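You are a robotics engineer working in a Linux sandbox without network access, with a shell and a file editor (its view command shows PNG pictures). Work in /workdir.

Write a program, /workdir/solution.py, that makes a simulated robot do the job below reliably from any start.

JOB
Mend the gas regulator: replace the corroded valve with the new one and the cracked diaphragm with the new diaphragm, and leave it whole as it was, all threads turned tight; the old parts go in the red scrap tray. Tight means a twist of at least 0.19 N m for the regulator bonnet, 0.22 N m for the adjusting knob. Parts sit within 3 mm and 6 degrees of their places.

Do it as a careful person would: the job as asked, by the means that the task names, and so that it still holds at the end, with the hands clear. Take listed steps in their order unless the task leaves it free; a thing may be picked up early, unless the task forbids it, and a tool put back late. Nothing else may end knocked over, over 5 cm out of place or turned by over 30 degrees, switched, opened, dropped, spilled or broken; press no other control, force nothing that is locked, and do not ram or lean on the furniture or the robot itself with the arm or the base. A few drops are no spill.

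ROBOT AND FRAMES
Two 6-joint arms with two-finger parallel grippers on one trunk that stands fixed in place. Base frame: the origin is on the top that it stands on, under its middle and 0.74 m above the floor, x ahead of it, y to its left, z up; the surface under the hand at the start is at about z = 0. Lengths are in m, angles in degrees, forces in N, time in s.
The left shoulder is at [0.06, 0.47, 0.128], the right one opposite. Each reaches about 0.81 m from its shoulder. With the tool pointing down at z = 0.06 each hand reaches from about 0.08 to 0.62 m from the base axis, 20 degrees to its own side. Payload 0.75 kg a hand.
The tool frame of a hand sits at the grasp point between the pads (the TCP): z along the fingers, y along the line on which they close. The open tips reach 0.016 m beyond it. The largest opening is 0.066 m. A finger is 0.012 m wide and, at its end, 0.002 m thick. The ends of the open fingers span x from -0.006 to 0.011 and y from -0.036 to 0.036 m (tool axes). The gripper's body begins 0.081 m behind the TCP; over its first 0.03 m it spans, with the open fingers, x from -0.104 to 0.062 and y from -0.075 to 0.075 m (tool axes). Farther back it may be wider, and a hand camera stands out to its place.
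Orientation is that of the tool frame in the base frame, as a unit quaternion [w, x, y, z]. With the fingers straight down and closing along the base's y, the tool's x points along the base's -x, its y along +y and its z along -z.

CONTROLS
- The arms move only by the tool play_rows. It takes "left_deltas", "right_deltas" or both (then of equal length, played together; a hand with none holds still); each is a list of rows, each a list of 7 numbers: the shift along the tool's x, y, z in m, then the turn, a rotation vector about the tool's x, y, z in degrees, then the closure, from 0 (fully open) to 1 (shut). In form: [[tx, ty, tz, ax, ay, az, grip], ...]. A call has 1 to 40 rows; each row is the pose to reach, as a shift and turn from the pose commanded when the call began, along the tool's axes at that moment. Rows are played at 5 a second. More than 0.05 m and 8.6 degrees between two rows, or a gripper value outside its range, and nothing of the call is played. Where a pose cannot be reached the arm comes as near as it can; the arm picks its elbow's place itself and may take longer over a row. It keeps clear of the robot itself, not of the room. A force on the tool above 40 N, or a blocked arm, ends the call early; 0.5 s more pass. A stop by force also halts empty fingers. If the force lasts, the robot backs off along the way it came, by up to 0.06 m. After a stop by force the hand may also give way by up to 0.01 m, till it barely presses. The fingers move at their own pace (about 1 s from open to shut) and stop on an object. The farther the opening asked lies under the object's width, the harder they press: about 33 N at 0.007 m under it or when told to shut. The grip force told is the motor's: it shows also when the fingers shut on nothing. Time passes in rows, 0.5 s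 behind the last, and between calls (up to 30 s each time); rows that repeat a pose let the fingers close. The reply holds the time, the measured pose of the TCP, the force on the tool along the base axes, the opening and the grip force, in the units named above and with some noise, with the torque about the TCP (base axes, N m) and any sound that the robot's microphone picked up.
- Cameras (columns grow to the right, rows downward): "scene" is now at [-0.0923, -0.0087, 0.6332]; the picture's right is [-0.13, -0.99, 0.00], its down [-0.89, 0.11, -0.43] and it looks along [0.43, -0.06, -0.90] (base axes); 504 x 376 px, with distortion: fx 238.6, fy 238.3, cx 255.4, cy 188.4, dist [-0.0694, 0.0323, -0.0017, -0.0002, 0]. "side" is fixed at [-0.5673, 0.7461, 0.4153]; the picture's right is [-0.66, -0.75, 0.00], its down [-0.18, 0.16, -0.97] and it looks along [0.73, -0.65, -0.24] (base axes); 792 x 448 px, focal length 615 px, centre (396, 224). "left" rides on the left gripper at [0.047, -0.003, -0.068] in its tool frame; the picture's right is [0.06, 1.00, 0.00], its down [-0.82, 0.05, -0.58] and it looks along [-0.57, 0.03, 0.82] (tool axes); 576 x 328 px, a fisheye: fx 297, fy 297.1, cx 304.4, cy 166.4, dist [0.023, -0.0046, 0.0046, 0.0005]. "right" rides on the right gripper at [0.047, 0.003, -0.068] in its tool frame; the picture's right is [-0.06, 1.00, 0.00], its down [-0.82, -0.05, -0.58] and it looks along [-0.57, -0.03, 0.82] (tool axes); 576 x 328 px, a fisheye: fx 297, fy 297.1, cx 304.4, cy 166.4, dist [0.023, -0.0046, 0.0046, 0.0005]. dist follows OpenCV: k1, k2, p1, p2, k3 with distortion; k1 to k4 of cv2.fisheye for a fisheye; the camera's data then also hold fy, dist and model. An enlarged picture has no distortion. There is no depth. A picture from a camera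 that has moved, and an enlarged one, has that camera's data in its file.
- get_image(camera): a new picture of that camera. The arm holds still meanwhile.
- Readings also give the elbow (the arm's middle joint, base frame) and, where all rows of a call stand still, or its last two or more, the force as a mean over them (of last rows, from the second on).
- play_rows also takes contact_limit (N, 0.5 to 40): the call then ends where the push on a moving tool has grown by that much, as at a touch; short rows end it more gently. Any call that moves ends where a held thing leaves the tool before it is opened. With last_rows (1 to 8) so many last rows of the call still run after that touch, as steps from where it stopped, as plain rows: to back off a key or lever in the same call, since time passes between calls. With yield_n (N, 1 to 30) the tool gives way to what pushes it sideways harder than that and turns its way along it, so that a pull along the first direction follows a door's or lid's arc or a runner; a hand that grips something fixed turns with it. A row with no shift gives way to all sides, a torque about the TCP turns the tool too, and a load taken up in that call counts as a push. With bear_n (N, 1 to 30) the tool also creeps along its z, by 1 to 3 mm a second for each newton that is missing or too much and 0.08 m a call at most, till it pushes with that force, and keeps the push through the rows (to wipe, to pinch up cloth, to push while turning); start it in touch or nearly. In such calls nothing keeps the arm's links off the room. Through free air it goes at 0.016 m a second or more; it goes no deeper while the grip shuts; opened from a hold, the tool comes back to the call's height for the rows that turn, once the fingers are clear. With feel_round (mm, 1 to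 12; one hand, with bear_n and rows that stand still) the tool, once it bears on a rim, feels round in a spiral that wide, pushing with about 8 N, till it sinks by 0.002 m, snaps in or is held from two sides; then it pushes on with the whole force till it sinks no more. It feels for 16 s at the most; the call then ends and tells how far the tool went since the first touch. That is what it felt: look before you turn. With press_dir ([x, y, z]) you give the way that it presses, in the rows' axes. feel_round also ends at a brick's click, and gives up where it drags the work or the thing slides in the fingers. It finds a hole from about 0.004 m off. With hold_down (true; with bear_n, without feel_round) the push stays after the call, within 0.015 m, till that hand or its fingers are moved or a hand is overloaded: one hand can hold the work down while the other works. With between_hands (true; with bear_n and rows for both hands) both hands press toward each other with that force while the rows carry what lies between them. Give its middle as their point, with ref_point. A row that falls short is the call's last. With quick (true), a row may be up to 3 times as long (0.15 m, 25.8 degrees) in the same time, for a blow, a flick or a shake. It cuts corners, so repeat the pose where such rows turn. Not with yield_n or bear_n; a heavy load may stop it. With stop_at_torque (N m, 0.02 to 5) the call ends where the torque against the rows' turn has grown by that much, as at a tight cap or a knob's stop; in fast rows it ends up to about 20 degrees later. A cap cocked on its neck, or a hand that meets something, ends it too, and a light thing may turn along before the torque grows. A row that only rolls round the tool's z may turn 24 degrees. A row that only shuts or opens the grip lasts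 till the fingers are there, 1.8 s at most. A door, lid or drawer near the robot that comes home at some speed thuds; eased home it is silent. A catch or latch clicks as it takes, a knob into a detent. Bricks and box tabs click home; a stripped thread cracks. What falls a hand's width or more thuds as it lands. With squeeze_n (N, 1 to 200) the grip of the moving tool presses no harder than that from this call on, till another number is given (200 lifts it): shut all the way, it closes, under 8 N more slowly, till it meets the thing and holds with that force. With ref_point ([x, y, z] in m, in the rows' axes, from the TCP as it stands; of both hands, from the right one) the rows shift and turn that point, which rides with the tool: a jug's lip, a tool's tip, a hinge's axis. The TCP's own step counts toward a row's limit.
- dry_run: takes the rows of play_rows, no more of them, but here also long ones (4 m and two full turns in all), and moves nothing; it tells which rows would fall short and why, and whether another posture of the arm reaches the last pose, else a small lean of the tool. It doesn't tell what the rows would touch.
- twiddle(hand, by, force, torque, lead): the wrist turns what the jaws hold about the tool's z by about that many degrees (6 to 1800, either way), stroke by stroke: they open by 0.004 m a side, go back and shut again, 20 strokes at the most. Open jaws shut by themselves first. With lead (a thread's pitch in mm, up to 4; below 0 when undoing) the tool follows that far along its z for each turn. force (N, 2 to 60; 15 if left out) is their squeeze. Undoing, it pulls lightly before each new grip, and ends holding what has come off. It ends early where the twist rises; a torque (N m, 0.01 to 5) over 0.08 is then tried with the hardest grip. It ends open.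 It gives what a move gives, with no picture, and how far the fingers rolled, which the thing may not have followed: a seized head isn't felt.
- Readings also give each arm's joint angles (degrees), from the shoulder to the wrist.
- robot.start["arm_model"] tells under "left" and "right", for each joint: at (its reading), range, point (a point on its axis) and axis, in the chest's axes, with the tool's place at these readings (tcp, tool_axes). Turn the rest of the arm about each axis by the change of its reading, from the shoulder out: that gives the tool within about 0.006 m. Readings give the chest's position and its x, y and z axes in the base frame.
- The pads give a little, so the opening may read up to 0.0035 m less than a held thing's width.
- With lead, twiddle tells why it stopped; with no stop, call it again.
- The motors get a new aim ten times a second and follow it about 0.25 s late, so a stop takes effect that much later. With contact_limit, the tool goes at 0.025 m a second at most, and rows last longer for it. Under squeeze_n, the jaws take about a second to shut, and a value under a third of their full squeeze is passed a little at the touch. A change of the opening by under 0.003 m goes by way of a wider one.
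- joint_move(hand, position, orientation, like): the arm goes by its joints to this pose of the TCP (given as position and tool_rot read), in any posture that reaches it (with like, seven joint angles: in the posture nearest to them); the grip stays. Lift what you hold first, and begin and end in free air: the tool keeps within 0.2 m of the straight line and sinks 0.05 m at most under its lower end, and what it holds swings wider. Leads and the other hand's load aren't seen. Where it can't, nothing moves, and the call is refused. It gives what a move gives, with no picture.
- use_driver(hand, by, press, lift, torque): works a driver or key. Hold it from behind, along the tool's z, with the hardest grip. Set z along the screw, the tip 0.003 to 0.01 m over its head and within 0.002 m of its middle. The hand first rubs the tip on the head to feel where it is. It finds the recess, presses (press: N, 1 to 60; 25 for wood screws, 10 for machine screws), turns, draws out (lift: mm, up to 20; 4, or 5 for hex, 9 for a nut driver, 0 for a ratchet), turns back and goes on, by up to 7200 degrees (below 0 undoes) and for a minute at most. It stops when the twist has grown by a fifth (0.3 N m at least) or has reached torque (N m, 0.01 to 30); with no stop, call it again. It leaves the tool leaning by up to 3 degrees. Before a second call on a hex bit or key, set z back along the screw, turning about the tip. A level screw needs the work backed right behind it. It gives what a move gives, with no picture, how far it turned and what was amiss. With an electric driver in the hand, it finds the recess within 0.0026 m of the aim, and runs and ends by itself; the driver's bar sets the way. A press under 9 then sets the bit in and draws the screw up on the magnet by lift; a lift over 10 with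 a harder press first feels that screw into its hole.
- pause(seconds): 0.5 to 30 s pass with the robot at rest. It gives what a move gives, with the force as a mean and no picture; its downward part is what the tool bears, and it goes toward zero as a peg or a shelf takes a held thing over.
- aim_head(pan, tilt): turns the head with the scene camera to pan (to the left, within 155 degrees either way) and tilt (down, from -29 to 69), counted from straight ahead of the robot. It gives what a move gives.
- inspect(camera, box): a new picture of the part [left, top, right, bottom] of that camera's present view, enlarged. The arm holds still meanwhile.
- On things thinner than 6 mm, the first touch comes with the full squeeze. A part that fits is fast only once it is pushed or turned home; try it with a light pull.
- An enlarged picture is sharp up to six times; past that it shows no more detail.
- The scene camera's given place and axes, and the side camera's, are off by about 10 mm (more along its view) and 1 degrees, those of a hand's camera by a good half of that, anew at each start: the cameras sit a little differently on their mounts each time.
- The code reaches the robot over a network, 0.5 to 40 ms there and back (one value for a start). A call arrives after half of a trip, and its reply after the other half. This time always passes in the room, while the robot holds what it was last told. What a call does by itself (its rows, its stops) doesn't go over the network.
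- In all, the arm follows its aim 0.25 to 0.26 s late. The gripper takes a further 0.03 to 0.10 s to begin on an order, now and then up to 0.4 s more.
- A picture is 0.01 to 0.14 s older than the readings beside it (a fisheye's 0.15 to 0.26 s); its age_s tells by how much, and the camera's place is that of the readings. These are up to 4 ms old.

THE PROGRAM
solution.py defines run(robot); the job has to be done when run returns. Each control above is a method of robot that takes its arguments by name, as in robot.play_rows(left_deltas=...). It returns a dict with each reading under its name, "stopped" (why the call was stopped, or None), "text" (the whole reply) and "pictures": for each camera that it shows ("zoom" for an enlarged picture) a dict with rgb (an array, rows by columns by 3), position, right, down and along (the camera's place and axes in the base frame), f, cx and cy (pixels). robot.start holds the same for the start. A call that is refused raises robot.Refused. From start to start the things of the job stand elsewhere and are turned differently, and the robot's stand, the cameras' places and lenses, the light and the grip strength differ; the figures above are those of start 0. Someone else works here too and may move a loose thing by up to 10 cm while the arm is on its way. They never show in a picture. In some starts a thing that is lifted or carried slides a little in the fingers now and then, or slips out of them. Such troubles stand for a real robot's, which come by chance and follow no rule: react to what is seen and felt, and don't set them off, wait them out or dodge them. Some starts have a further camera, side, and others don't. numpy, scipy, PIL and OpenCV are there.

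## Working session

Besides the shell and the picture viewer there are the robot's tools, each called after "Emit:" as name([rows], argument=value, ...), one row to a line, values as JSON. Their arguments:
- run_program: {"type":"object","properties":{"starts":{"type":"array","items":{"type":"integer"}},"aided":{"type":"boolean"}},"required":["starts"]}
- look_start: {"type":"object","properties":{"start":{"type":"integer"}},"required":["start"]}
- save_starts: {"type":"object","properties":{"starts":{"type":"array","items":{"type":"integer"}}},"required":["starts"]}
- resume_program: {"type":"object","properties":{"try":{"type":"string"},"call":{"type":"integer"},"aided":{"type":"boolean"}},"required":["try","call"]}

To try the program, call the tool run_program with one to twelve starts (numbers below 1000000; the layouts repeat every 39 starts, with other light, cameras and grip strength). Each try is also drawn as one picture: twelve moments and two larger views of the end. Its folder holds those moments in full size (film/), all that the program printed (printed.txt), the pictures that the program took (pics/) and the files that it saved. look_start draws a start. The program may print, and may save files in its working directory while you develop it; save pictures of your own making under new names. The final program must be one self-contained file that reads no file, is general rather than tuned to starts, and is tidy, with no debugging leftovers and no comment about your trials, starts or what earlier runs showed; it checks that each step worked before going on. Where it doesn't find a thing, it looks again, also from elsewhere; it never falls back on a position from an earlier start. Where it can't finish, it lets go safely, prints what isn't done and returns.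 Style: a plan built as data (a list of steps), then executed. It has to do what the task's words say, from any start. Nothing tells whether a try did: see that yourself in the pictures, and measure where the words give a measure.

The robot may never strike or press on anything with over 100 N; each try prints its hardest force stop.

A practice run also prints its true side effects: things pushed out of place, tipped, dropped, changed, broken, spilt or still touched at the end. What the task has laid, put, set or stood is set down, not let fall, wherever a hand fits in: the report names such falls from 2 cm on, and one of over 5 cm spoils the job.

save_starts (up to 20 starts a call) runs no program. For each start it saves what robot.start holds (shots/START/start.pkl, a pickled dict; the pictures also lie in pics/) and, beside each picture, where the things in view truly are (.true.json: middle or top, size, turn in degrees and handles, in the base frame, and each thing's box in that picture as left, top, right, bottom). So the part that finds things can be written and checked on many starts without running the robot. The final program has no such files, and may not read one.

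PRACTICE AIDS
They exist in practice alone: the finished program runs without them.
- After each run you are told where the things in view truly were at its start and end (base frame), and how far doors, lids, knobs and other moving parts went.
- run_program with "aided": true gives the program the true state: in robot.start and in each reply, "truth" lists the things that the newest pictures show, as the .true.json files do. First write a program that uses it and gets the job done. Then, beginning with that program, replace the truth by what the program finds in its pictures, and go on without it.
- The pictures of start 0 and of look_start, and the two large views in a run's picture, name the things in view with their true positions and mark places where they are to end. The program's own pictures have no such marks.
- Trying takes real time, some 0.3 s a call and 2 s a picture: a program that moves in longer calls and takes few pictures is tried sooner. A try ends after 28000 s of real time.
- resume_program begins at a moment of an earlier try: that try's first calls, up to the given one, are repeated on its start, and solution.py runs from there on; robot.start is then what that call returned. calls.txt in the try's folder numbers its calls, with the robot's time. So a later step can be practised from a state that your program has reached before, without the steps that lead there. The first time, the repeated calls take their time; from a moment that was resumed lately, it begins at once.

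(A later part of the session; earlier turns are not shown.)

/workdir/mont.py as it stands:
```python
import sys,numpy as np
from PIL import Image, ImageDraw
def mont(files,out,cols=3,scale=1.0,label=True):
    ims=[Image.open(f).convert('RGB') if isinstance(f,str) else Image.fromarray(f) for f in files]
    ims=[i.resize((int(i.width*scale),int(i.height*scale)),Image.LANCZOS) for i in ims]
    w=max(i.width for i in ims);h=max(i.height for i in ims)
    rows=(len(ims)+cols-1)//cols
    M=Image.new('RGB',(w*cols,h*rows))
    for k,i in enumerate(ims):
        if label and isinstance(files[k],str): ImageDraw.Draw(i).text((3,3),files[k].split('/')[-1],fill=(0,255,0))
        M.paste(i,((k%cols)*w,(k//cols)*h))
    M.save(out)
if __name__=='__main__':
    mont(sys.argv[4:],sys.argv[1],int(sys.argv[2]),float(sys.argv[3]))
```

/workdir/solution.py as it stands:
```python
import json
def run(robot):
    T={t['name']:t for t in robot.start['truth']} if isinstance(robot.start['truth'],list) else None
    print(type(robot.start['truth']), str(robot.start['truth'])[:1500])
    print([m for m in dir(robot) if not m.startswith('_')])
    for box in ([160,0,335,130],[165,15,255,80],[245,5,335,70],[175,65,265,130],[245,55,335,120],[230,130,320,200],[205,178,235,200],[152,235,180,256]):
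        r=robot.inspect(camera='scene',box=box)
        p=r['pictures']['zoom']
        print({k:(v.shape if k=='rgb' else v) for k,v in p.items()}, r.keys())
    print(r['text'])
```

View /workdir/pics/m.png

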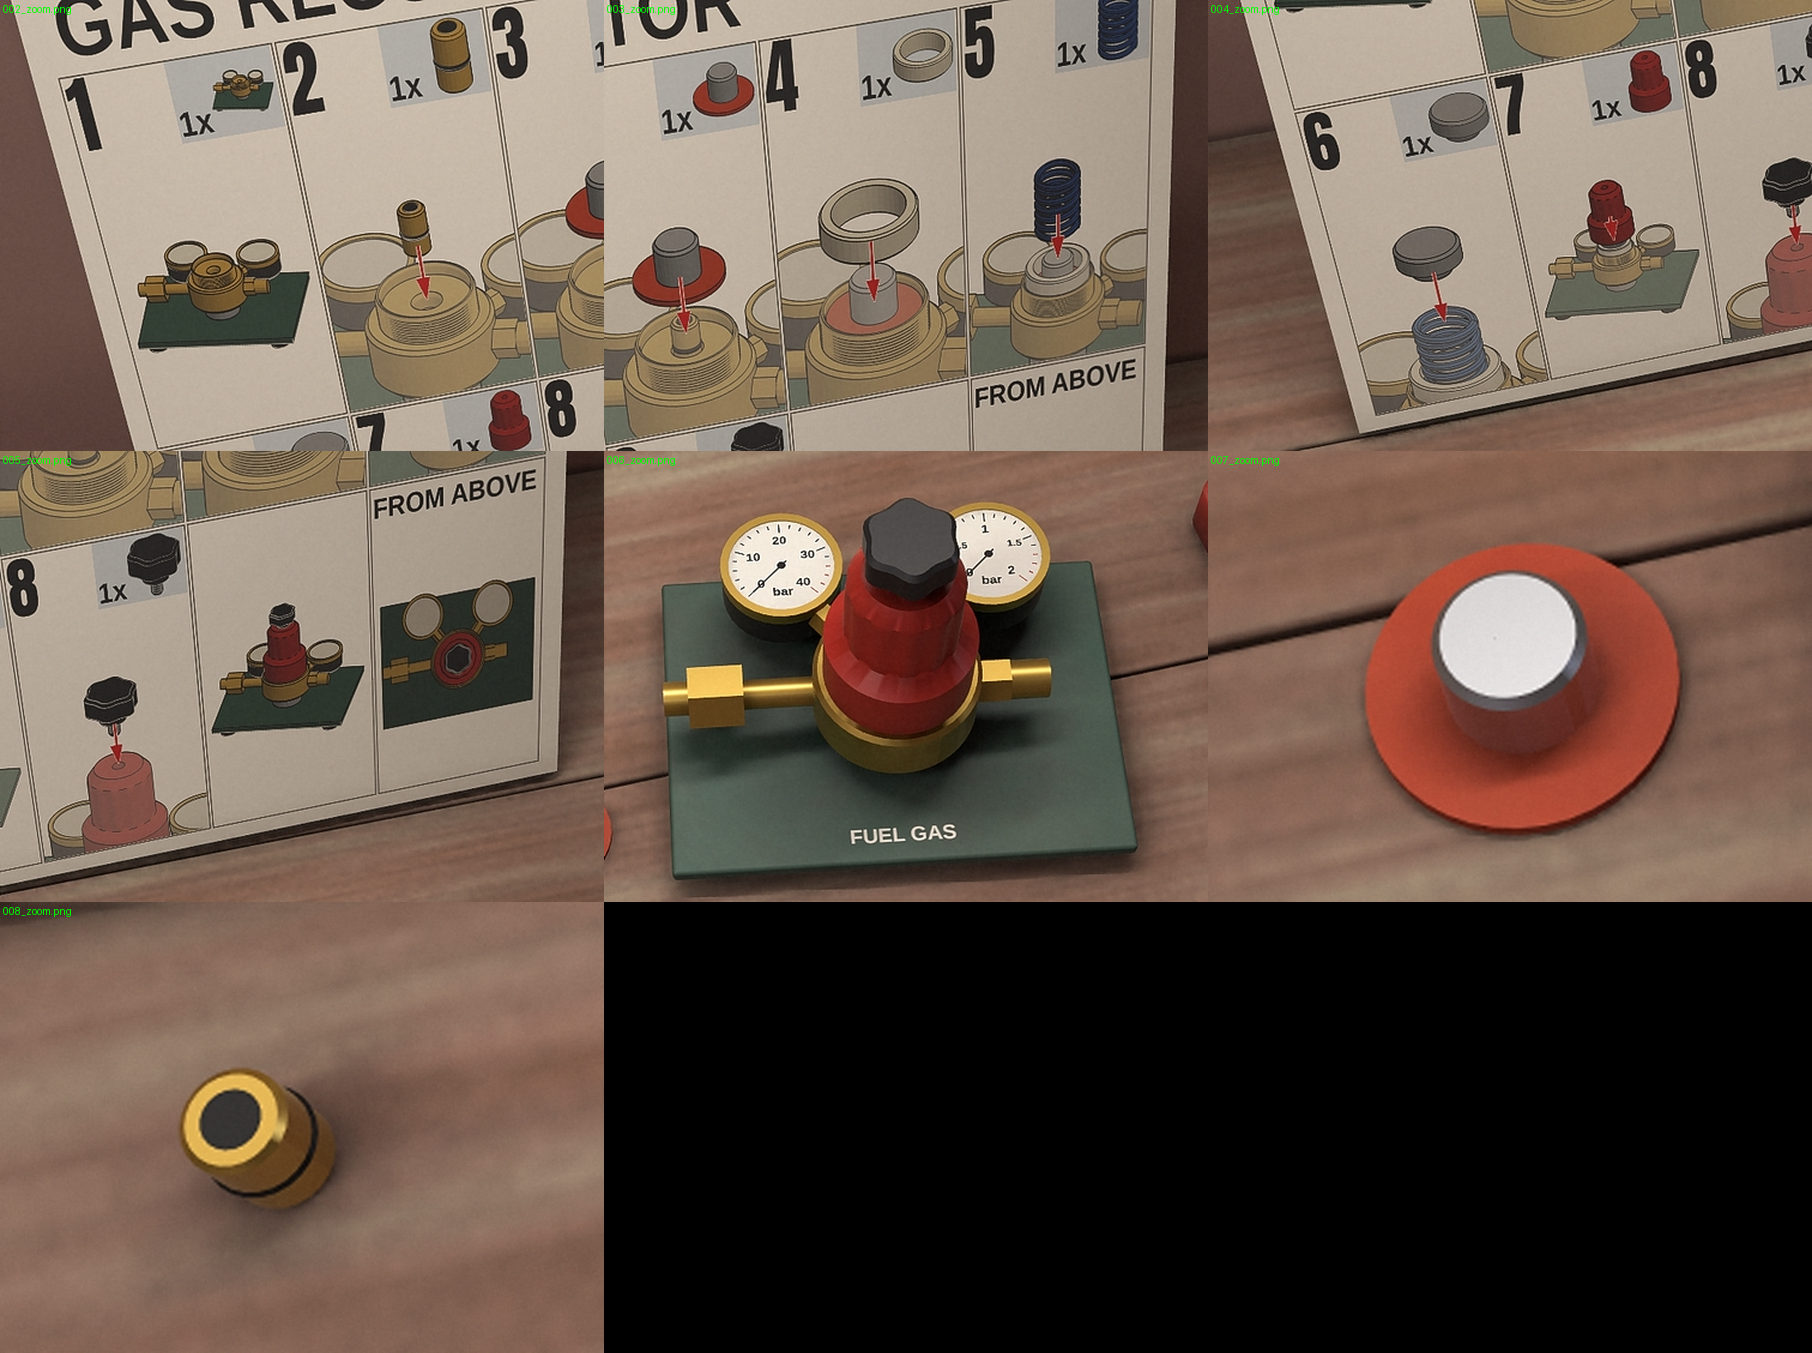

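```bash
cd /workdir
cat > lib0.py <<'E'
import numpy as np, cv2, pickle, time
from scipy.spatial.transform import Rotation as Rot
def q2R(q): return Rot.from_quat([q[1],q[2],q[3],q[0]]).as_matrix()
def R2q(R):
    q=Rot.from_matrix(R).as_quat(); return [float(q[3]),float(q[0]),float(q[1]),float(q[2])]
def rv(v): return Rot.from_rotvec(np.radians(v)).as_matrix()
def R2v(R): return np.degrees(Rot.from_matrix(R).as_rotvec())
DOWN=np.diag([-1.,1,-1])
def down(yaw): return rv([0,0,yaw])@DOWN
class Bot:
    def __init__(s,robot):
        s.r=robot; s.last=dict(robot.start); s.grip={'left':0.,'right':0.}; s.log=[]
    def upd(s,r):
        s.last.update(r); return r
    def pose(s,h): return np.array(s.last[h+'_position']),q2R(s.last[h+'_tool_rot'])
    def rows(s,h,rows,**k):
        r=s.r.play_rows(**{h+'_deltas':[[float(x) for x in w] for w in rows]},**k); s.grip[h]=rows[-1][6]
        return s.upd(r)
    def go(s,h,p,R=None,step=0.03,astep=7,hold=1,**k):
        p0,R0=s.pose(h)
        if R is None: R=R0
        d=R0.T@(np.array(p)-p0); a=R2v(R0.T@R)
        n=int(max(1,np.ceil(np.linalg.norm(d)/step),np.ceil(np.linalg.norm(a)/astep)))
        rows=[[*(d*i/n),*(a*i/n),s.grip[h]] for i in list(range(1,n+1))+[n]*hold]
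        return s.rows(h,rows,**k)
    def show(s,h,tag=''):
        l=s.last; p,R=s.pose(h)
        print(tag,'t',l['time'],np.round(p*1000,1),np.round(R2v(R@DOWN.T),1),'F',l[h+'_contact_force'],'T',l[h+'_ft_torque'],'w',l[h+'_width'],l[h+'_gripper_force'],'q',l[h+'_joint angles'],l['stopped'])
    def setgrip(s,h,g,**k): return s.rows(h,[[0,0,0,0,0,0,g]]*2,**k)
E
cat lib0.py > solution.py; cat >> solution.py <<'E'
def run(robot):
    b=Bot(robot)
    T={t['name']:t for t in robot.start['truth']}
    c=np.array(T['adjusting knob']['centre'])
    t0=time.time()
    r=b.go('right',[0.25,-0.35,0.30],down(0)); print(r.keys(),r['pictures'].keys() if 'pictures' in r else None, r['text'],time.time()-t0)
    for i in range(4):
        b.go('left',[c[0],c[1],0.20],down(-60)); b.show('left')
    for g in (0,0.5,1):
        b.setgrip('left',g); b.show('left')
        robot.get_image(camera='left')
        robot.inspect(camera='left',box=[160,20,440,200])
    b.setgrip('left',0)
    print(time.time()-t0)
    robot.get_image(camera='scene')
    robot.inspect(camera='side',box=[330,60,500,200])
E
```

```text
(no output)
```

Emit:
run_program(starts=[0], aided=true)

```text
start 0: the program ran to its end; ended at 13 s after 17 calls; force stops 0; side effects: none; picture: runs/003_start0/film.png
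truly, at the start (base frame, m): regulator body middle [0.25, -0.026, 0.036], turned -94.0 degrees; new valve middle [0.059, 0.146, 0.011], turned 126.0 degrees; new diaphragm middle [0.302, 0.129, 0.01], turned 146.0 degrees; regulator bonnet middle [0.242, -0.025, 0.093], turned -94.0 degrees; adjusting knob middle [0.242, -0.025, 0.133], turned -94.0 degrees; scrap tray top [0.33, -0.28, 0.004], turned -83.0 degrees; regulator leaflet middle [0.532, 0.031, 0.133], turned -92.0 degrees; service board middle [0.254, 0.269, 0.005], turned -92.0 degrees; red scrap tray middle [0.33, -0.28, 0.014], turned -83.0 degrees
truly, at the end (base frame, m): regulator body middle [0.25, -0.026, 0.036], turned -94.0 degrees; new valve middle [0.059, 0.146, 0.011], turned 126.0 degrees; new diaphragm middle [0.302, 0.129, 0.01], turned 146.0 degrees; regulator bonnet middle [0.242, -0.025, 0.093], turned -94.0 degrees; adjusting knob middle [0.242, -0.025, 0.133], turned -94.0 degrees; scrap tray top [0.33, -0.28, 0.004], turned -83.0 degrees; regulator leaflet middle [0.532, 0.031, 0.133], turned -92.0 degrees; red scrap tray middle [0.33, -0.28, 0.014], turned -83.0 degrees; service board middle [0.254, 0.269, 0.005], turned -92.0 degrees
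dict_keys(['stopped', 'text', 'time', 'left_position', 'left_tool_rot', 'left_contact_force', 'left_ft_torque', 'left_width', 'left_gripper_force', 'left_joint angles', 'left_elbow', 'right_position', 'right_tool_rot', 'right_contact_force', 'right_ft_torque', 'right_width', 'right_gripper_force', 'right_joint angles', 'right_elbow', "right joints allow a turn about the tool's z of", 'chest position', 'chest axes', 'head pan, tilt', 'truth', 'pictures']) dict_keys([]) time: 2.2
left_position: [0.3371, 0.1049, 0.2313]
left_tool_rot: [-0.007, 0.003, 1.0, 0.008]
left_contact_force: [-0.2, -0.1, 0.0]
left_ft_torque: [0.0, 0.0, -0.01]
left_width: 0.066
left_gripper_force: 0.2
left_joint angles: [52.8, 21.7, 0.0, 59.4, 0.1, 100.1, 52.4]
left_elbow: [0.1608, 0.3381, 0.385]
right_position: [0.2495, -0.3499, 0.3004]
right_tool_rot: [-0.001, 0.0, 1.0, 0.003]
right_contact_force: [1.9, 2.7, 3.0]
right_ft_torque: [0.0, -0.02, -0.09]
right_width: 0.066
right_gripper_force: 0.1
right_joint angles: [32.1, -23.8, 0.0, 99.7, 0.3, 104.1, 32.1]
right_elbow: [0.0032, -0.5051, 0.4271]
right joints allow a turn about the tool's z of: [140.0, -200.0]
chest position: [-0.0001, 0.0001, 0.1278]
chest axes: [[1.0, 0.0, 0.0], [0.0, 1.0, 0.0], [0.0, 0.0, 1.0]]
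head pan, tilt: [-7.3, 64.2] 1.2258689403533936
 t 4.7 [242.1 -23.9 200.9] [  0.4  -0.2 -59.6] F [-2.6, 8.3, -3.7] T [-0.04, -0.04, 0.09] w 0.066 0.0 q [69.9, 39.7, 0.0, 34.9, -0.4, 105.5, 10.2] None
 t 5.6 [242.2 -25.6 200.7] [  0.1  -0.2 -60.1] F [-1.2, 3.6, -0.1] T [0.03, -0.02, 0.06] w 0.066 0.0 q [69.9, 40.2, 0.0, 34.0, -0.2, 105.7, 9.7] None
 t 6.5 [241.2 -27.1 198.9] [ -0.2   0.1 -60.3] F [1.4, -3.2, 2.3] T [0.03, 0.0, 0.03] w 0.066 0.1 q [69.9, 40.6, 0.0, 33.6, 0.2, 105.9, 9.7] None
 t 7.5 [242.  -26.5 194.7] [  0.4   0.2 -60.2] F [2.1, -6.5, 2.2] T [-0.04, 0.03, -0.02] w 0.066 0.1 q [69.9, 40.6, 0.0, 34.4, -0.1, 105.5, 9.7] None
 t 8.4 [242.1 -26.4 194.7] [  0.5   0.4 -60.2] F [1.7, -5.6, 1.1] T [-0.02, 0.01, 0.04] w 0.066 0.1 q [69.9, 40.6, 0.0, 34.4, -0.1, 105.5, 9.7] None
 t 9.8 [241.3 -25.2 194.8] [  0.5   0.7 -60.3] F [-1.3, -1.0, -0.1] T [-0.05, -0.07, 0.02] w 0.033 0.1 q [69.9, 40.6, 0.0, 34.4, 0.1, 105.8, 9.7] None
 t 11.1 [241.7 -25.1 194.9] [  0.6   0.6 -60.3] F [0.0, -0.8, -0.1] T [-0.02, 0.02, 0.0] w 0.0 25.6 q [69.9, 40.6, 0.0, 34.4, -0.1, 105.8, 9.7] None
17.45197367668152
```

```bash
cd /workdir; ls runs/003_start0/pics | grep png | tr '\n' ' '; python3 mont.py pics/m.png 3 1.0 $(ls runs/003_start0/pics/*.png | grep -v 000_ )
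```

```text
000_left.png 000_right.png 000_scene.png 000_side.png 008_left.png 009_zoom.png 011_left.png 012_zoom.png 015_left.png 016_zoom.png 018_scene.png 019_zoom.png 
```

View /workdir/pics/m.png

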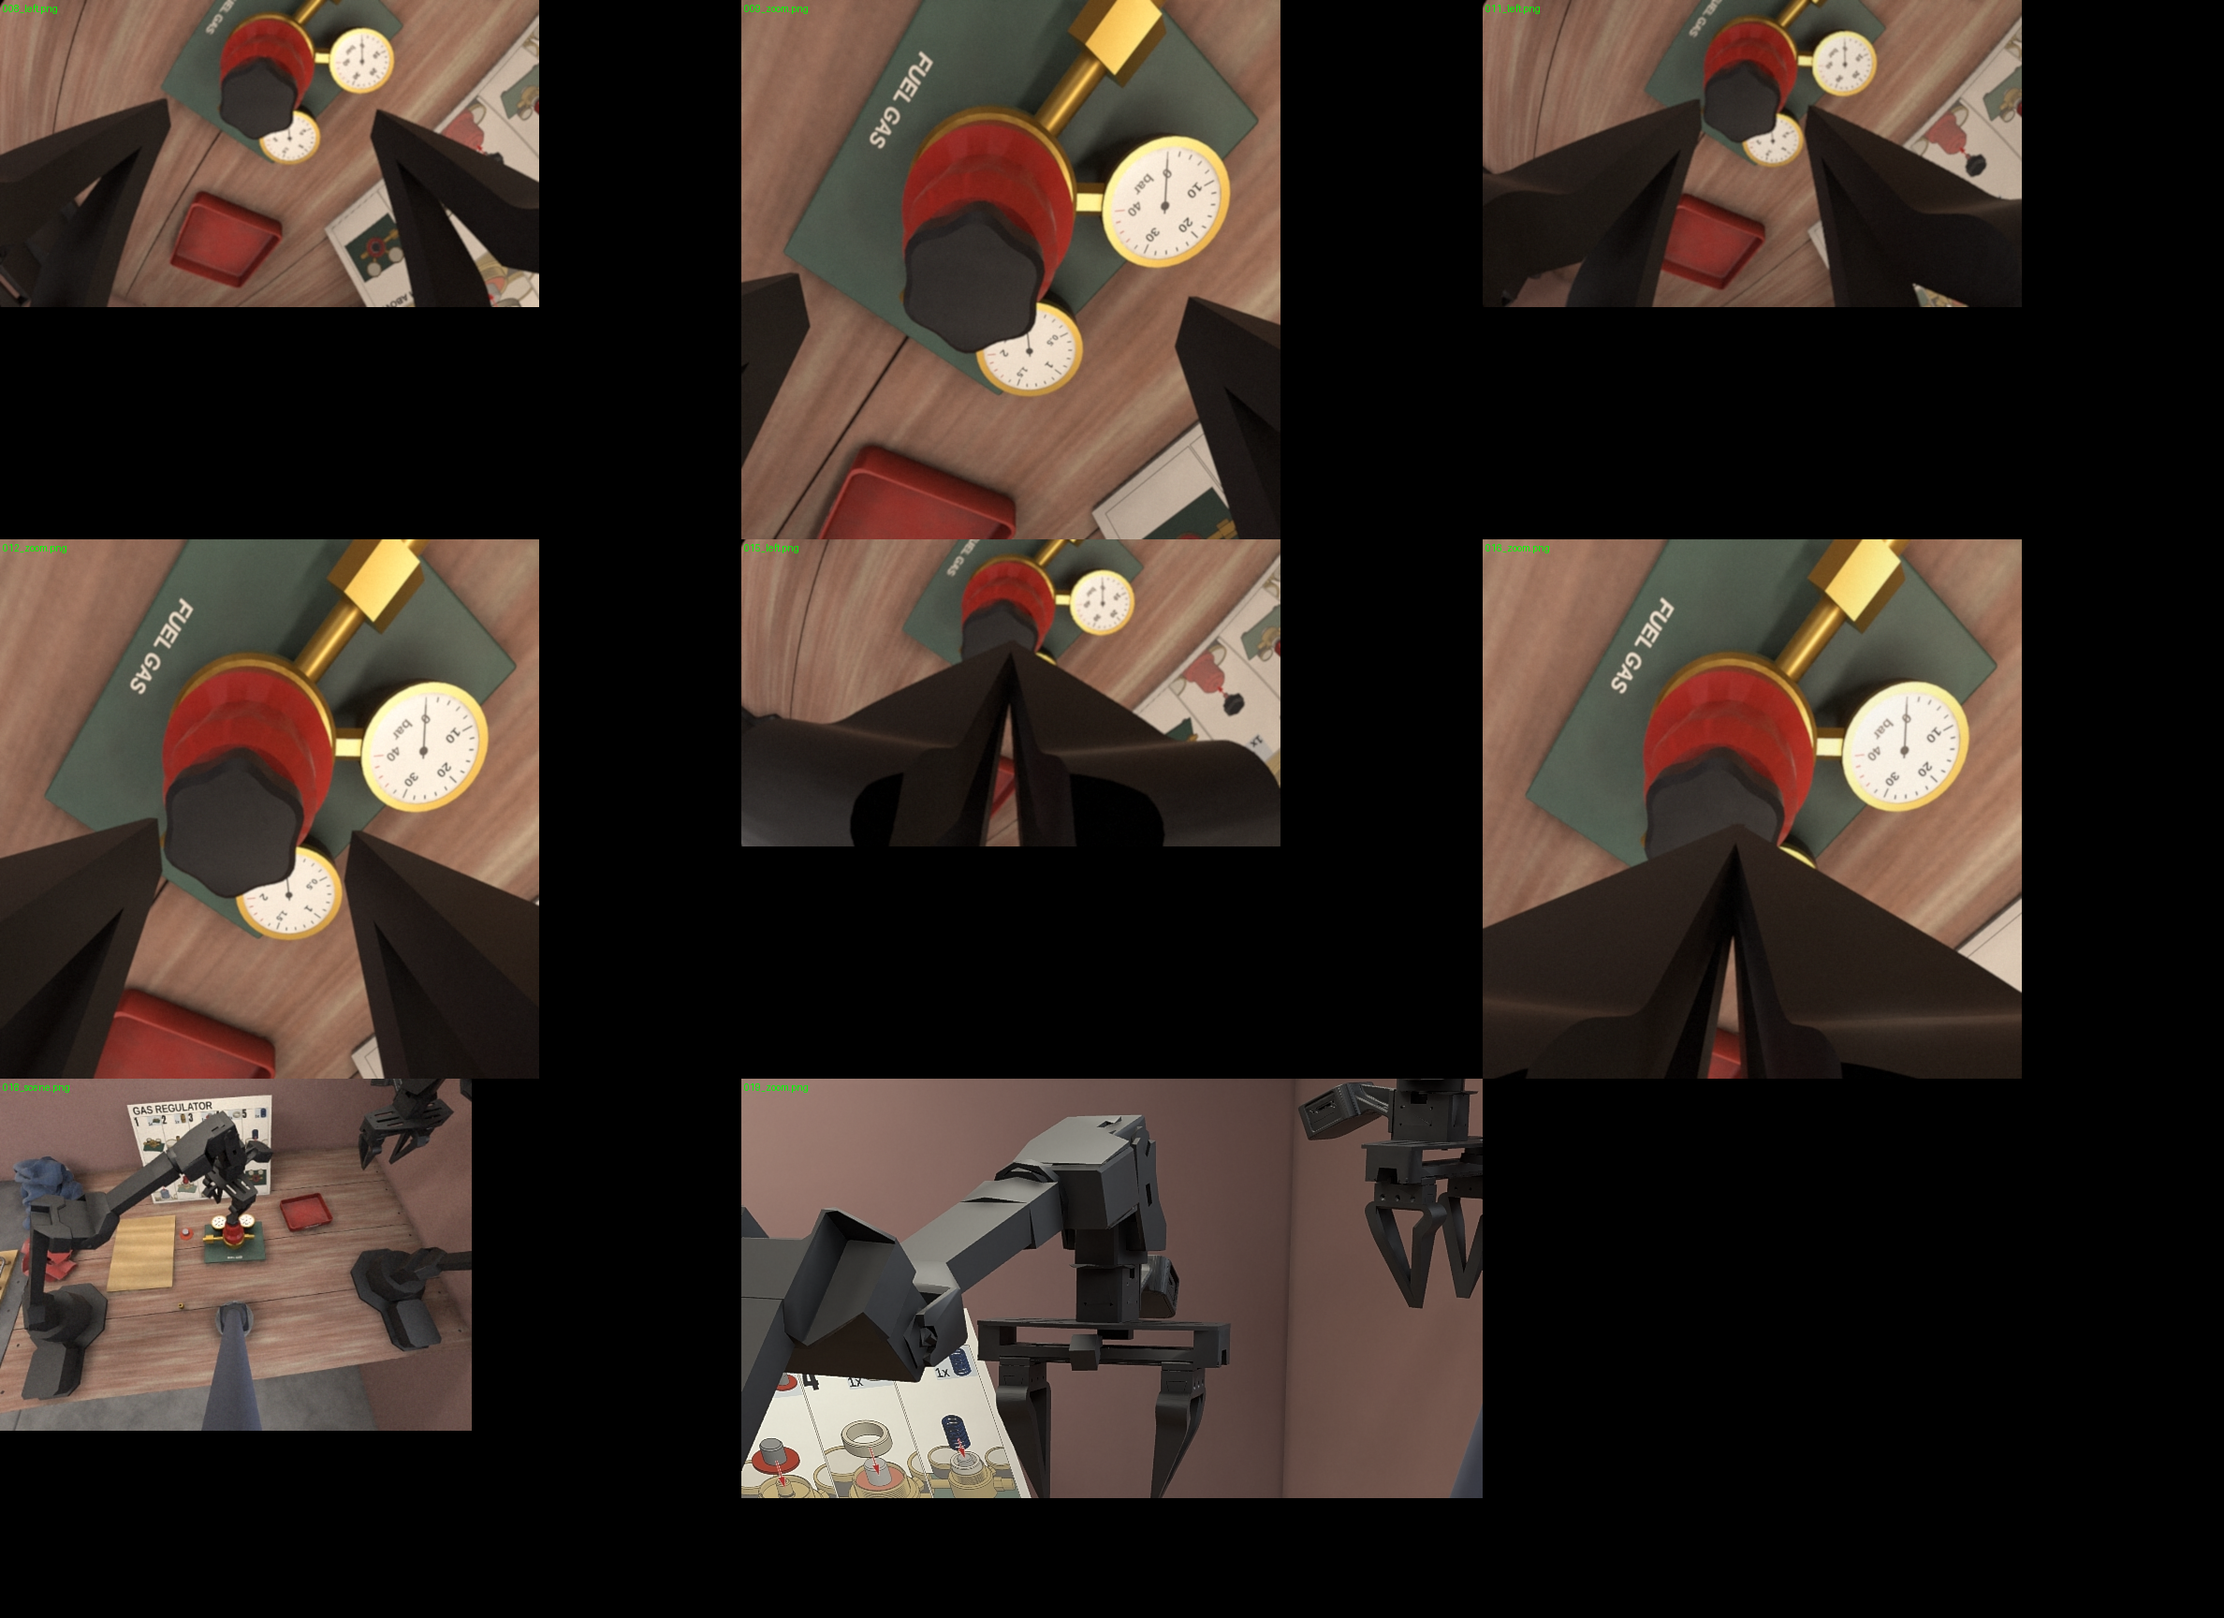

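```bash
cd /workdir; cat runs/003_start0/pics/009_zoom.json runs/003_start0/pics/008_left.json; cat lib0.py > solution.py; cat >> solution.py <<'E'
def run(robot):
    b=Bot(robot)
    T={t['name']:t for t in robot.start['truth']}
    c=np.array(T['adjusting knob']['centre'])
    b.go('left',[c[0],c[1],0.20],down(-60)); b.show('left')
    for i in range(4):
        b.upd(robot.pause(seconds=0.5)); b.show('left','pause')
    for d in ([0,0,.001],[0,0,.001],[0,0,.001],[0,0,.001],[0,0,.001],[0,0,-.001],[0,0,-.001],[0,0,-.001],[0,0,-.001],[0,0,-.001],[.001,0,0],[.001,0,0],[.001,0,0],[-.001,0,0],[-.001,0,0],[-.001,0,0],[0,.001,0],[0,.001,0],[0,.001,0],[0,-.001,0],[0,-.001,0],[0,-.001,0],[0,0,0.02],[0,0,0],[0,0,-0.02],[0,0,0],[0,0,0]):
        b.rows('left',[[*d,0,0,0,0]]); b.show('left',str(d))
E
cat > pr.sh <<'E'
#!/bin/bash
d=$(ls -d runs/* | tail -${1:-1} | head -1); echo $d; cat $d/printed.txt
E
chmod +x pr.sh
```

```text
{"position": [0.2168, 0.0125, 0.2637], "right": [0.8353, 0.5497, 0.0048], "down": [0.4503, -0.6891, 0.5678], "along": [0.3154, -0.4722, -0.8231], "f": 520.1, "cx": 298.4, "cy": 407.1, "age_s": 0.226}{"position": [0.2168, 0.0125, 0.2637], "right": [0.8353, 0.5497, 0.0048], "down": [0.4503, -0.6891, 0.5678], "along": [0.3154, -0.4722, -0.8231], "f": 297.0, "cx": 304.4, "cy": 166.4, "fy": 297.1, "dist": [0.023, -0.0046, 0.0046, 0.0005], "model": "fisheye", "age_s": 0.206}
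```

Emit:
run_program(starts=[0], aided=true)

```text
start 0: the program ran to its end; ended at 26 s after 32 calls; force stops 0; side effects: none; picture: runs/004_start0/film.png
truly, at the start (base frame, m): regulator body middle [0.25, -0.026, 0.036], turned -94.0 degrees; new valve middle [0.059, 0.146, 0.011], turned 126.0 degrees; new diaphragm middle [0.302, 0.129, 0.01], turned 146.0 degrees; regulator bonnet middle [0.242, -0.025, 0.093], turned -94.0 degrees; adjusting knob middle [0.242, -0.025, 0.133], turned -94.0 degrees; scrap tray top [0.33, -0.28, 0.004], turned -83.0 degrees; regulator leaflet middle [0.532, 0.031, 0.133], turned -92.0 degrees; service board middle [0.254, 0.269, 0.005], turned -92.0 degrees; red scrap tray middle [0.33, -0.28, 0.014], turned -83.0 degrees
truly, at the end (base frame, m): regulator body middle [0.25, -0.026, 0.036], turned -94.0 degrees; new valve middle [0.059, 0.146, 0.011], turned 126.0 degrees; new diaphragm middle [0.302, 0.129, 0.01], turned 146.0 degrees; regulator bonnet middle [0.242, -0.025, 0.093], turned -94.0 degrees; adjusting knob middle [0.242, -0.025, 0.133], turned -94.0 degrees; scrap tray top [0.33, -0.28, 0.004], turned -83.0 degrees; regulator leaflet middle [0.532, 0.031, 0.133], turned -92.0 degrees; red scrap tray middle [0.33, -0.28, 0.014], turned -83.0 degrees; service board middle [0.254, 0.269, 0.005], turned -92.0 degrees
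9.9, 40.1, 0.0, 35.4, -0.4, 105.0, 10.2] None
[0.001, 0, 0] t 16.2 [242.3 -23.9 191.1] [  1.    0.4 -59.5] F [4.2, -8.8, 3.0] T [0.02, 0.01, 0.01] w 0.066 0.0 q [69.9, 39.8, 0.0, 36.6, -0.4, 104.4, 10.2] None
[-0.001, 0, 0] t 16.9 [241.9 -23.4 191. ] [  1.    0.5 -59.5] F [0.2, 0.7, -2.5] T [-0.08, -0.02, 0.04] w 0.066 0.0 q [69.9, 39.8, 0.0, 36.6, -0.4, 104.6, 10.2] None
[-0.001, 0, 0] t 17.6 [242.1 -23.7 194.7] [  0.7   0.2 -59.5] F [-1.4, 5.7, -3.4] T [-0.04, 0.02, 0.04] w 0.066 0.0 q [69.9, 39.8, 0.0, 36.0, -0.4, 104.9, 10.2] None
[-0.001, 0, 0] t 18.4 [242.1 -23.8 195. ] [  0.7   0.1 -59.5] F [-2.1, 4.8, -2.5] T [-0.08, -0.01, 0.05] w 0.066 0.1 q [69.9, 39.8, 0.0, 35.9, -0.4, 104.9, 10.2] None
[0, 0.001, 0] t 19.1 [242.3 -23.9 198. ] [  0.6  -0.1 -59.6] F [-2.8, 6.2, -2.7] T [-0.02, -0.02, 0.07] w 0.066 0.1 q [69.9, 39.8, 0.0, 35.3, -0.4, 105.2, 10.1] None
[0, 0.001, 0] t 19.8 [242.5 -24.8 198. ] [  0.4  -0.2 -59.7] F [-0.1, 0.4, -0.1] T [0.02, 0.04, 0.06] w 0.066 0.0 q [69.9, 39.8, 0.0, 35.3, -0.4, 105.1, 10.0] None
[0, 0.001, 0] t 20.5 [242.6 -25.  198. ] [  0.4  -0.2 -59.8] F [0.7, -1.6, 1.3] T [0.05, 0.05, 0.04] w 0.066 0.0 q [69.9, 39.8, 0.0, 35.3, -0.4, 105.0, 9.9] None
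[0, -0.001, 0] t 21.3 [242.5 -24.8 197.9] [  0.4  -0.2 -59.8] F [-2.0, 3.8, -2.0] T [-0.01, -0.03, 0.02] w 0.066 0.1 q [69.9, 39.8, 0.0, 35.3, -0.4, 105.0, 9.9] None
[0, -0.001, 0] t 22.0 [242.5 -23.9 198.3] [  0.5  -0.1 -59.8] F [-2.2, 6.7, -3.2] T [-0.07, -0.03, 0.04] w 0.066 0.0 q [69.9, 39.8, 0.0, 35.3, -0.4, 105.2, 9.9] None
[0, -0.001, 0] t 22.7 [242.3 -24.4 199. ] [  0.4  -0.2 -59.8] F [-1.9, 6.8, -3.7] T [-0.02, -0.01, -0.01] w 0.066 0.1 q [69.9, 39.8, 0.0, 35.1, -0.4, 105.3, 9.9] None
[0, 0, 0.02] t 23.4 [243.6 -27.  169.4] [  1.    0.4 -59.7] F [3.6, -9.0, 2.7] T [0.0, 0.05, 0.03] w 0.066 0.0 q [69.9, 39.5, 0.0, 41.4, -0.4, 100.0, 9.9] None
[0, 0, 0] t 24.2 [243.4 -26.8 169.6] [  1.    0.4 -59.8] F [3.8, -8.9, 2.7] T [0.07, 0.0, 0.01] w 0.066 0.0 q [69.9, 39.3, 0.0, 41.7, -0.4, 99.8, 9.9] None
[0, 0, -0.02] t 24.9 [242.5 -24.  200.1] [  0.2  -0.4 -59.7] F [-2.8, 7.8, -3.1] T [-0.02, 0.03, 0.03] w 0.066 0.1 q [69.9, 39.5, 0.0, 35.4, -0.4, 105.1, 9.9] None
[0, 0, 0] t 25.6 [242.5 -24.1 200.3] [  0.2  -0.4 -59.7] F [-2.5, 8.6, -2.7] T [-0.05, -0.01, 0.05] w 0.066 0.0 q [69.9, 39.6, 0.0, 35.2, -0.4, 105.2, 9.9] None
[0, 0, 0] t 26.3 [242.5 -24.2 200.3] [  0.2  -0.4 -59.7] F [-3.4, 7.8, -3.5] T [-0.03, 0.0, -0.02] w 0.066 0.0 q [69.9, 39.6, 0.0, 35.1, -0.4, 105.2, 9.9] None
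```

```bash
cd /workdir; ./pr.sh | head -24 | cut -c1-170
```

```text
runs/004_start0
 t 2.5 [242.3 -23.7 200.2] [  0.4   0.  -59.3] F [-4.0, 7.2, -2.5] T [-0.03, -0.02, 0.03] w 0.066 0.1 q [69.8, 39.9, 0.0, 34.7, -0.3, 105.7, 10.4] None
pause t 3.6 [242.3 -23.8 200.4] [  0.4   0.  -59.3] F [-3.6, 7.0, -2.3] T [-0.02, -0.03, 0.04] w 0.066 0.0 q [69.8, 39.9, 0.0, 34.6, -0.3, 105.8, 10.4] None
pause t 4.6 [242.3 -23.9 200.4] [  0.4   0.  -59.3] F [-3.5, 7.3, -3.3] T [-0.04, 0.0, 0.04] w 0.066 0.0 q [69.8, 39.9, 0.0, 34.6, -0.3, 105.8, 10.4] None
pause t 5.6 [242.3 -24.  200.5] [  0.4  -0.1 -59.3] F [-3.5, 7.5, -2.3] T [-0.02, -0.03, 0.05] w 0.066 0.1 q [69.9, 39.9, 0.0, 34.5, -0.3, 105.8, 10.4] None
pause t 6.6 [242.3 -24.  200.5] [  0.4  -0.1 -59.3] F [-2.6, 6.3, -2.3] T [-0.01, -0.04, 0.08] w 0.066 0.0 q [69.9, 39.9, 0.0, 34.5, -0.3, 105.8, 10.4] None
[0, 0, 0.001] t 7.3 [242.3 -24.2 199.7] [  0.4   0.  -59.3] F [-4.2, 9.0, -3.7] T [-0.01, -0.03, 0.07] w 0.066 0.1 q [69.9, 40.0, 0.0, 34.5, -0.3, 105.8, 10.4] None
[0, 0, 0.001] t 8.1 [242.8 -25.6 199.5] [  0.2  -0.2 -59.3] F [1.5, -2.5, 2.9] T [0.04, -0.01, 0.06] w 0.066 0.0 q [69.9, 40.1, 0.0, 34.5, -0.3, 105.4, 10.4] None
[0, 0, 0.001] t 8.8 [242.9 -25.8 198.2] [  0.1  -0.4 -59.3] F [0.7, -4.6, 1.9] T [0.05, 0.03, 0.03] w 0.066 0.1 q [69.9, 40.1, 0.0, 34.7, -0.3, 105.1, 10.3] None
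[0, 0, 0.001] t 9.5 [242.9 -25.8 197. ] [  0.2  -0.2 -59.3] F [1.1, -3.9, 1.5] T [0.03, 0.0, 0.03] w 0.066 0.1 q [69.9, 40.1, 0.0, 34.9, -0.3, 105.0, 10.3] None
[0, 0, 0.001] t 10.2 [243.2 -25.8 195.6] [  0.2  -0.1 -59.3] F [1.5, -4.0, 1.8] T [0.07, 0.0, 0.07] w 0.066 0.1 q [69.9, 40.1, 0.0, 35.2, -0.3, 104.8, 10.3] None
[0, 0, -0.001] t 11.1 [242.7 -25.2 195.4] [  0.4   0.  -59.3] F [-0.3, -0.5, -0.2] T [0.06, 0.03, 0.03] w 0.066 0.0 q [69.9, 40.1, 0.0, 35.2, -0.3, 105.0, 10.3] None
[0, 0, -0.001] t 11.9 [243.3 -25.8 194. ] [  0.5  -0.1 -59.5] F [1.3, -1.5, 1.0] T [-0.05, 0.0, 0.05] w 0.066 0.1 q [69.9, 40.1, 0.0, 35.5, -0.4, 104.6, 10.3] None
[0, 0, -0.001] t 12.6 [242.9 -25.4 193.9] [  0.6   0.  -59.5] F [-0.4, 1.8, -2.0] T [-0.06, 0.02, 0.03] w 0.066 0.1 q [69.9, 40.1, 0.0, 35.6, -0.4, 104.8, 10.3] None
[0, 0, -0.001] t 13.3 [242.8 -24.7 194.8] [  0.6   0.1 -59.5] F [-2.1, 5.3, -2.6] T [-0.07, 0.01, 0.04] w 0.066 0.0 q [69.9, 40.1, 0.0, 35.4, -0.4, 105.1, 10.2] None
[0, 0, -0.001] t 14.0 [242.7 -24.6 194.9] [  0.6   0.1 -59.5] F [-1.0, 2.9, -2.0] T [-0.06, 0.05, 0.03] w 0.066 0.1 q [69.9, 40.1, 0.0, 35.4, -0.4, 105.1, 10.2] None
[0.001, 0, 0] t 14.8 [242.8 -25.  195.1] [  0.6   0.  -59.5] F [1.5, -6.5, 1.8] T [0.03, 0.07, 0.08] w 0.066 0.1 q [69.9, 40.1, 0.0, 35.4, -0.4, 105.0, 10.2] None
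[0.001, 0, 0] t 15.5 [242.8 -25.1 195.1] [  0.6   0.  -59.5] F [2.7, -6.0, 1.4] T [0.0, 0.03, 0.05] w 0.066 0.2 q [69.9, 40.1, 0.0, 35.4, -0.4, 105.0, 10.2] None
[0.001, 0, 0] t 16.2 [242.3 -23.9 191.1] [  1.    0.4 -59.5] F [4.2, -8.8, 3.0] T [0.02, 0.01, 0.01] w 0.066 0.0 q [69.9, 39.8, 0.0, 36.6, -0.4, 104.4, 10.2] None
[-0.001, 0, 0] t 16.9 [241.9 -23.4 191. ] [  1.    0.5 -59.5] F [0.2, 0.7, -2.5] T [-0.08, -0.02, 0.04] w 0.066 0.0 q [69.9, 39.8, 0.0, 36.6, -0.4, 104.6, 10.2] None
[-0.001, 0, 0] t 17.6 [242.1 -23.7 194.7] [  0.7   0.2 -59.5] F [-1.4, 5.7, -3.4] T [-0.04, 0.02, 0.04] w 0.066 0.0 q [69.9, 39.8, 0.0, 36.0, -0.4, 104.9, 10.2] None
[-0.001, 0, 0] t 18.4 [242.1 -23.8 195. ] [  0.7   0.1 -59.5] F [-2.1, 4.8, -2.5] T [-0.08, -0.01, 0.05] w 0.066 0.1 q [69.9, 39.8, 0.0, 35.9, -0.4, 104.9, 10.2] None
[0, 0.001, 0] t 19.1 [242.3 -23.9 198. ] [  0.6  -0.1 -59.6] F [-2.8, 6.2, -2.7] T [-0.02, -0.02, 0.07] w 0.066 0.1 q [69.9, 39.8, 0.0, 35.3, -0.4, 105.2, 10.1] None
[0, 0.001, 0] t 19.8 [242.5 -24.8 198. ] [  0.4  -0.2 -59.7] F [-0.1, 0.4, -0.1] T [0.02, 0.04, 0.06] w 0.066 0.0 q [69.9, 39.8, 0.0, 35.3, -0.4, 105.1, 10.0] None
```

```bash
cd /workdir
cat lib0.py > solution.py; cat >> solution.py <<'E'
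def run(robot):
    b=Bot(robot)
    T={t['name']:t for t in robot.start['truth']}
    c=np.array(T['adjusting knob']['centre'])
    rng=np.random.default_rng(1)
    data=[]
    for h,sg in (('right',-1),('left',1)):
        o='left' if h=='right' else 'right'
        b.go(o,[0.22,-sg*0.40,0.28],down(0))
        S=np.array([0.06,0.47*sg,0.128])
        n=0
        while n<30:
            p=np.array([rng.uniform(0.13,0.36),sg*rng.uniform(-0.06,0.27),0.])
            near=np.linalg.norm(p[:2]-c[:2])<0.2
            p[2]=rng.uniform(0.19,0.24) if near else rng.uniform(0.07,0.2)
            az=np.degrees(np.arctan2(p[1]-S[1],p[0]-S[0]))
            R=rv([*rng.uniform(-12,12,2),0])@down(az+rng.uniform(-110,110))
            W=p-0.2*R[:,2]
            if not 0.3<np.linalg.norm(W-S)<0.59: continue
            n+=1
            p0,R0=b.pose(h)
            if p0[2]<0.19: b.go(h,[p0[0],p0[1],0.21])
            p0,R0=b.pose(h)
            Rm=down(az)
            b.go(h,[p[0],p[1],max(p[2],0.21)],Rm,step=0.045,astep=8.4)
            b.go(h,p,R,step=0.045,astep=8.4,hold=2)
            r=robot.get_image(camera=h); b.upd(r)
            data.append(dict(h=h,read={k:v for k,v in b.last.items() if k.startswith(h)},pic=r['pictures'][h]))
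        p0,R0=b.pose(h); b.go(h,[p0[0],p0[1],0.24])
    print(r['text'])
    pickle.dump(dict(data=data,start=robot.start),open('cal.pkl','wb'))
E
```

```text
(no output)
```

Emit:
run_program(starts=[0,2,8], aided=true)

```text
start 0: the program ran to its end; ended at 326 s after 192 calls; force stops 0; side effects: none; picture: runs/005_start0/film.png
truly, at the start (base frame, m): regulator body middle [0.25, -0.026, 0.036], turned -94.0 degrees; new valve middle [0.059, 0.146, 0.011], turned 126.0 degrees; new diaphragm middle [0.302, 0.129, 0.01], turned 146.0 degrees; regulator bonnet middle [0.242, -0.025, 0.093], turned -94.0 degrees; adjusting knob middle [0.242, -0.025, 0.133], turned -94.0 degrees; scrap tray top [0.33, -0.28, 0.004], turned -83.0 degrees; regulator leaflet middle [0.532, 0.031, 0.133], turned -92.0 degrees; service board middle [0.254, 0.269, 0.005], turned -92.0 degrees; red scrap tray middle [0.33, -0.28, 0.014], turned -83.0 degrees
truly, at the end (base frame, m): regulator body middle [0.25, -0.026, 0.036], turned -94.0 degrees; new valve middle [0.059, 0.146, 0.011], turned 126.0 degrees; new diaphragm middle [0.302, 0.129, 0.01], turned 146.0 degrees; regulator bonnet middle [0.242, -0.025, 0.093], turned -94.0 degrees; adjusting knob middle [0.242, -0.025, 0.133], turned -94.0 degrees; scrap tray top [0.33, -0.28, 0.004], turned -83.0 degrees; service board middle [0.254, 0.269, 0.005], turned -92.0 degrees; regulator leaflet middle [0.532, 0.031, 0.133], turned -92.0 degrees; red scrap tray middle [0.33, -0.28, 0.014], turned -83.0 degrees
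taken

start 2: the program ran to its end; ended at 331 s after 194 calls; force stops 0; side effects: none; picture: runs/005_start2/film.png
truly, at the start (base frame, m): regulator body middle [0.239, -0.013, 0.036], turned -70.0 degrees; new valve middle [0.147, 0.236, 0.02], turned 143.0 degrees; new diaphragm middle [0.328, 0.166, 0.019], turned 112.0 degrees; regulator bonnet middle [0.232, -0.015, 0.093], turned -70.0 degrees; adjusting knob middle [0.232, -0.015, 0.133], turned -70.0 degrees; scrap tray top [0.25, -0.303, 0.004], turned -75.0 degrees; regulator leaflet middle [0.543, -0.124, 0.133], turned -90.0 degrees; red scrap tray middle [0.25, -0.303, 0.014], turned -75.0 degrees; service board middle [0.276, 0.264, 0.005], turned -89.0 degrees
truly, at the end (base frame, m): regulator body middle [0.239, -0.013, 0.036], turned -70.0 degrees; new valve middle [0.147, 0.236, 0.02], turned 143.0 degrees; new diaphragm middle [0.328, 0.166, 0.019], turned 112.0 degrees; regulator bonnet middle [0.232, -0.015, 0.093], turned -70.0 degrees; adjusting knob middle [0.232, -0.015, 0.133], turned -70.0 degrees; scrap tray top [0.25, -0.303, 0.004], turned -75.0 degrees; service board middle [0.276, 0.264, 0.005], turned -89.0 degrees; red scrap tray middle [0.25, -0.303, 0.014], turned -75.0 degrees; regulator leaflet middle [0.543, -0.124, 0.133], turned -90.0 degrees
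taken

start 8: the program ran to its end; ended at 331 s after 200 calls; force stops 0; side effects: none; picture: runs/005_start8/film.png
truly, at the start (base frame, m): regulator body middle [0.306, -0.077, 0.036], turned -101.0 degrees; new valve middle [0.203, 0.12, 0.02], turned 21.0 degrees; new diaphragm middle [0.217, 0.305, 0.019], turned 127.0 degrees; regulator bonnet middle [0.298, -0.076, 0.093], turned -101.0 degrees; adjusting knob middle [0.298, -0.076, 0.133], turned -101.0 degrees; scrap tray top [0.368, -0.313, 0.004], turned -76.0 degrees; service board middle [0.326, 0.211, 0.005], turned -90.0 degrees; regulator leaflet middle [0.587, -0.067, 0.133], turned -93.0 degrees; red scrap tray middle [0.368, -0.313, 0.014], turned -76.0 degrees
truly, at the end (base frame, m): regulator body middle [0.306, -0.077, 0.036], turned -101.0 degrees; new valve middle [0.203, 0.12, 0.02], turned 21.0 degrees; new diaphragm middle [0.217, 0.305, 0.019], turned 127.0 degrees; regulator bonnet middle [0.298, -0.076, 0.093], turned -101.0 degrees; adjusting knob middle [0.298, -0.076, 0.133], turned -101.0 degrees; scrap tray top [0.368, -0.313, 0.004], turned -76.0 degrees; service board middle [0.326, 0.211, 0.005], turned -90.0 degrees; red scrap tray middle [0.368, -0.313, 0.014], turned -76.0 degrees
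taken
```

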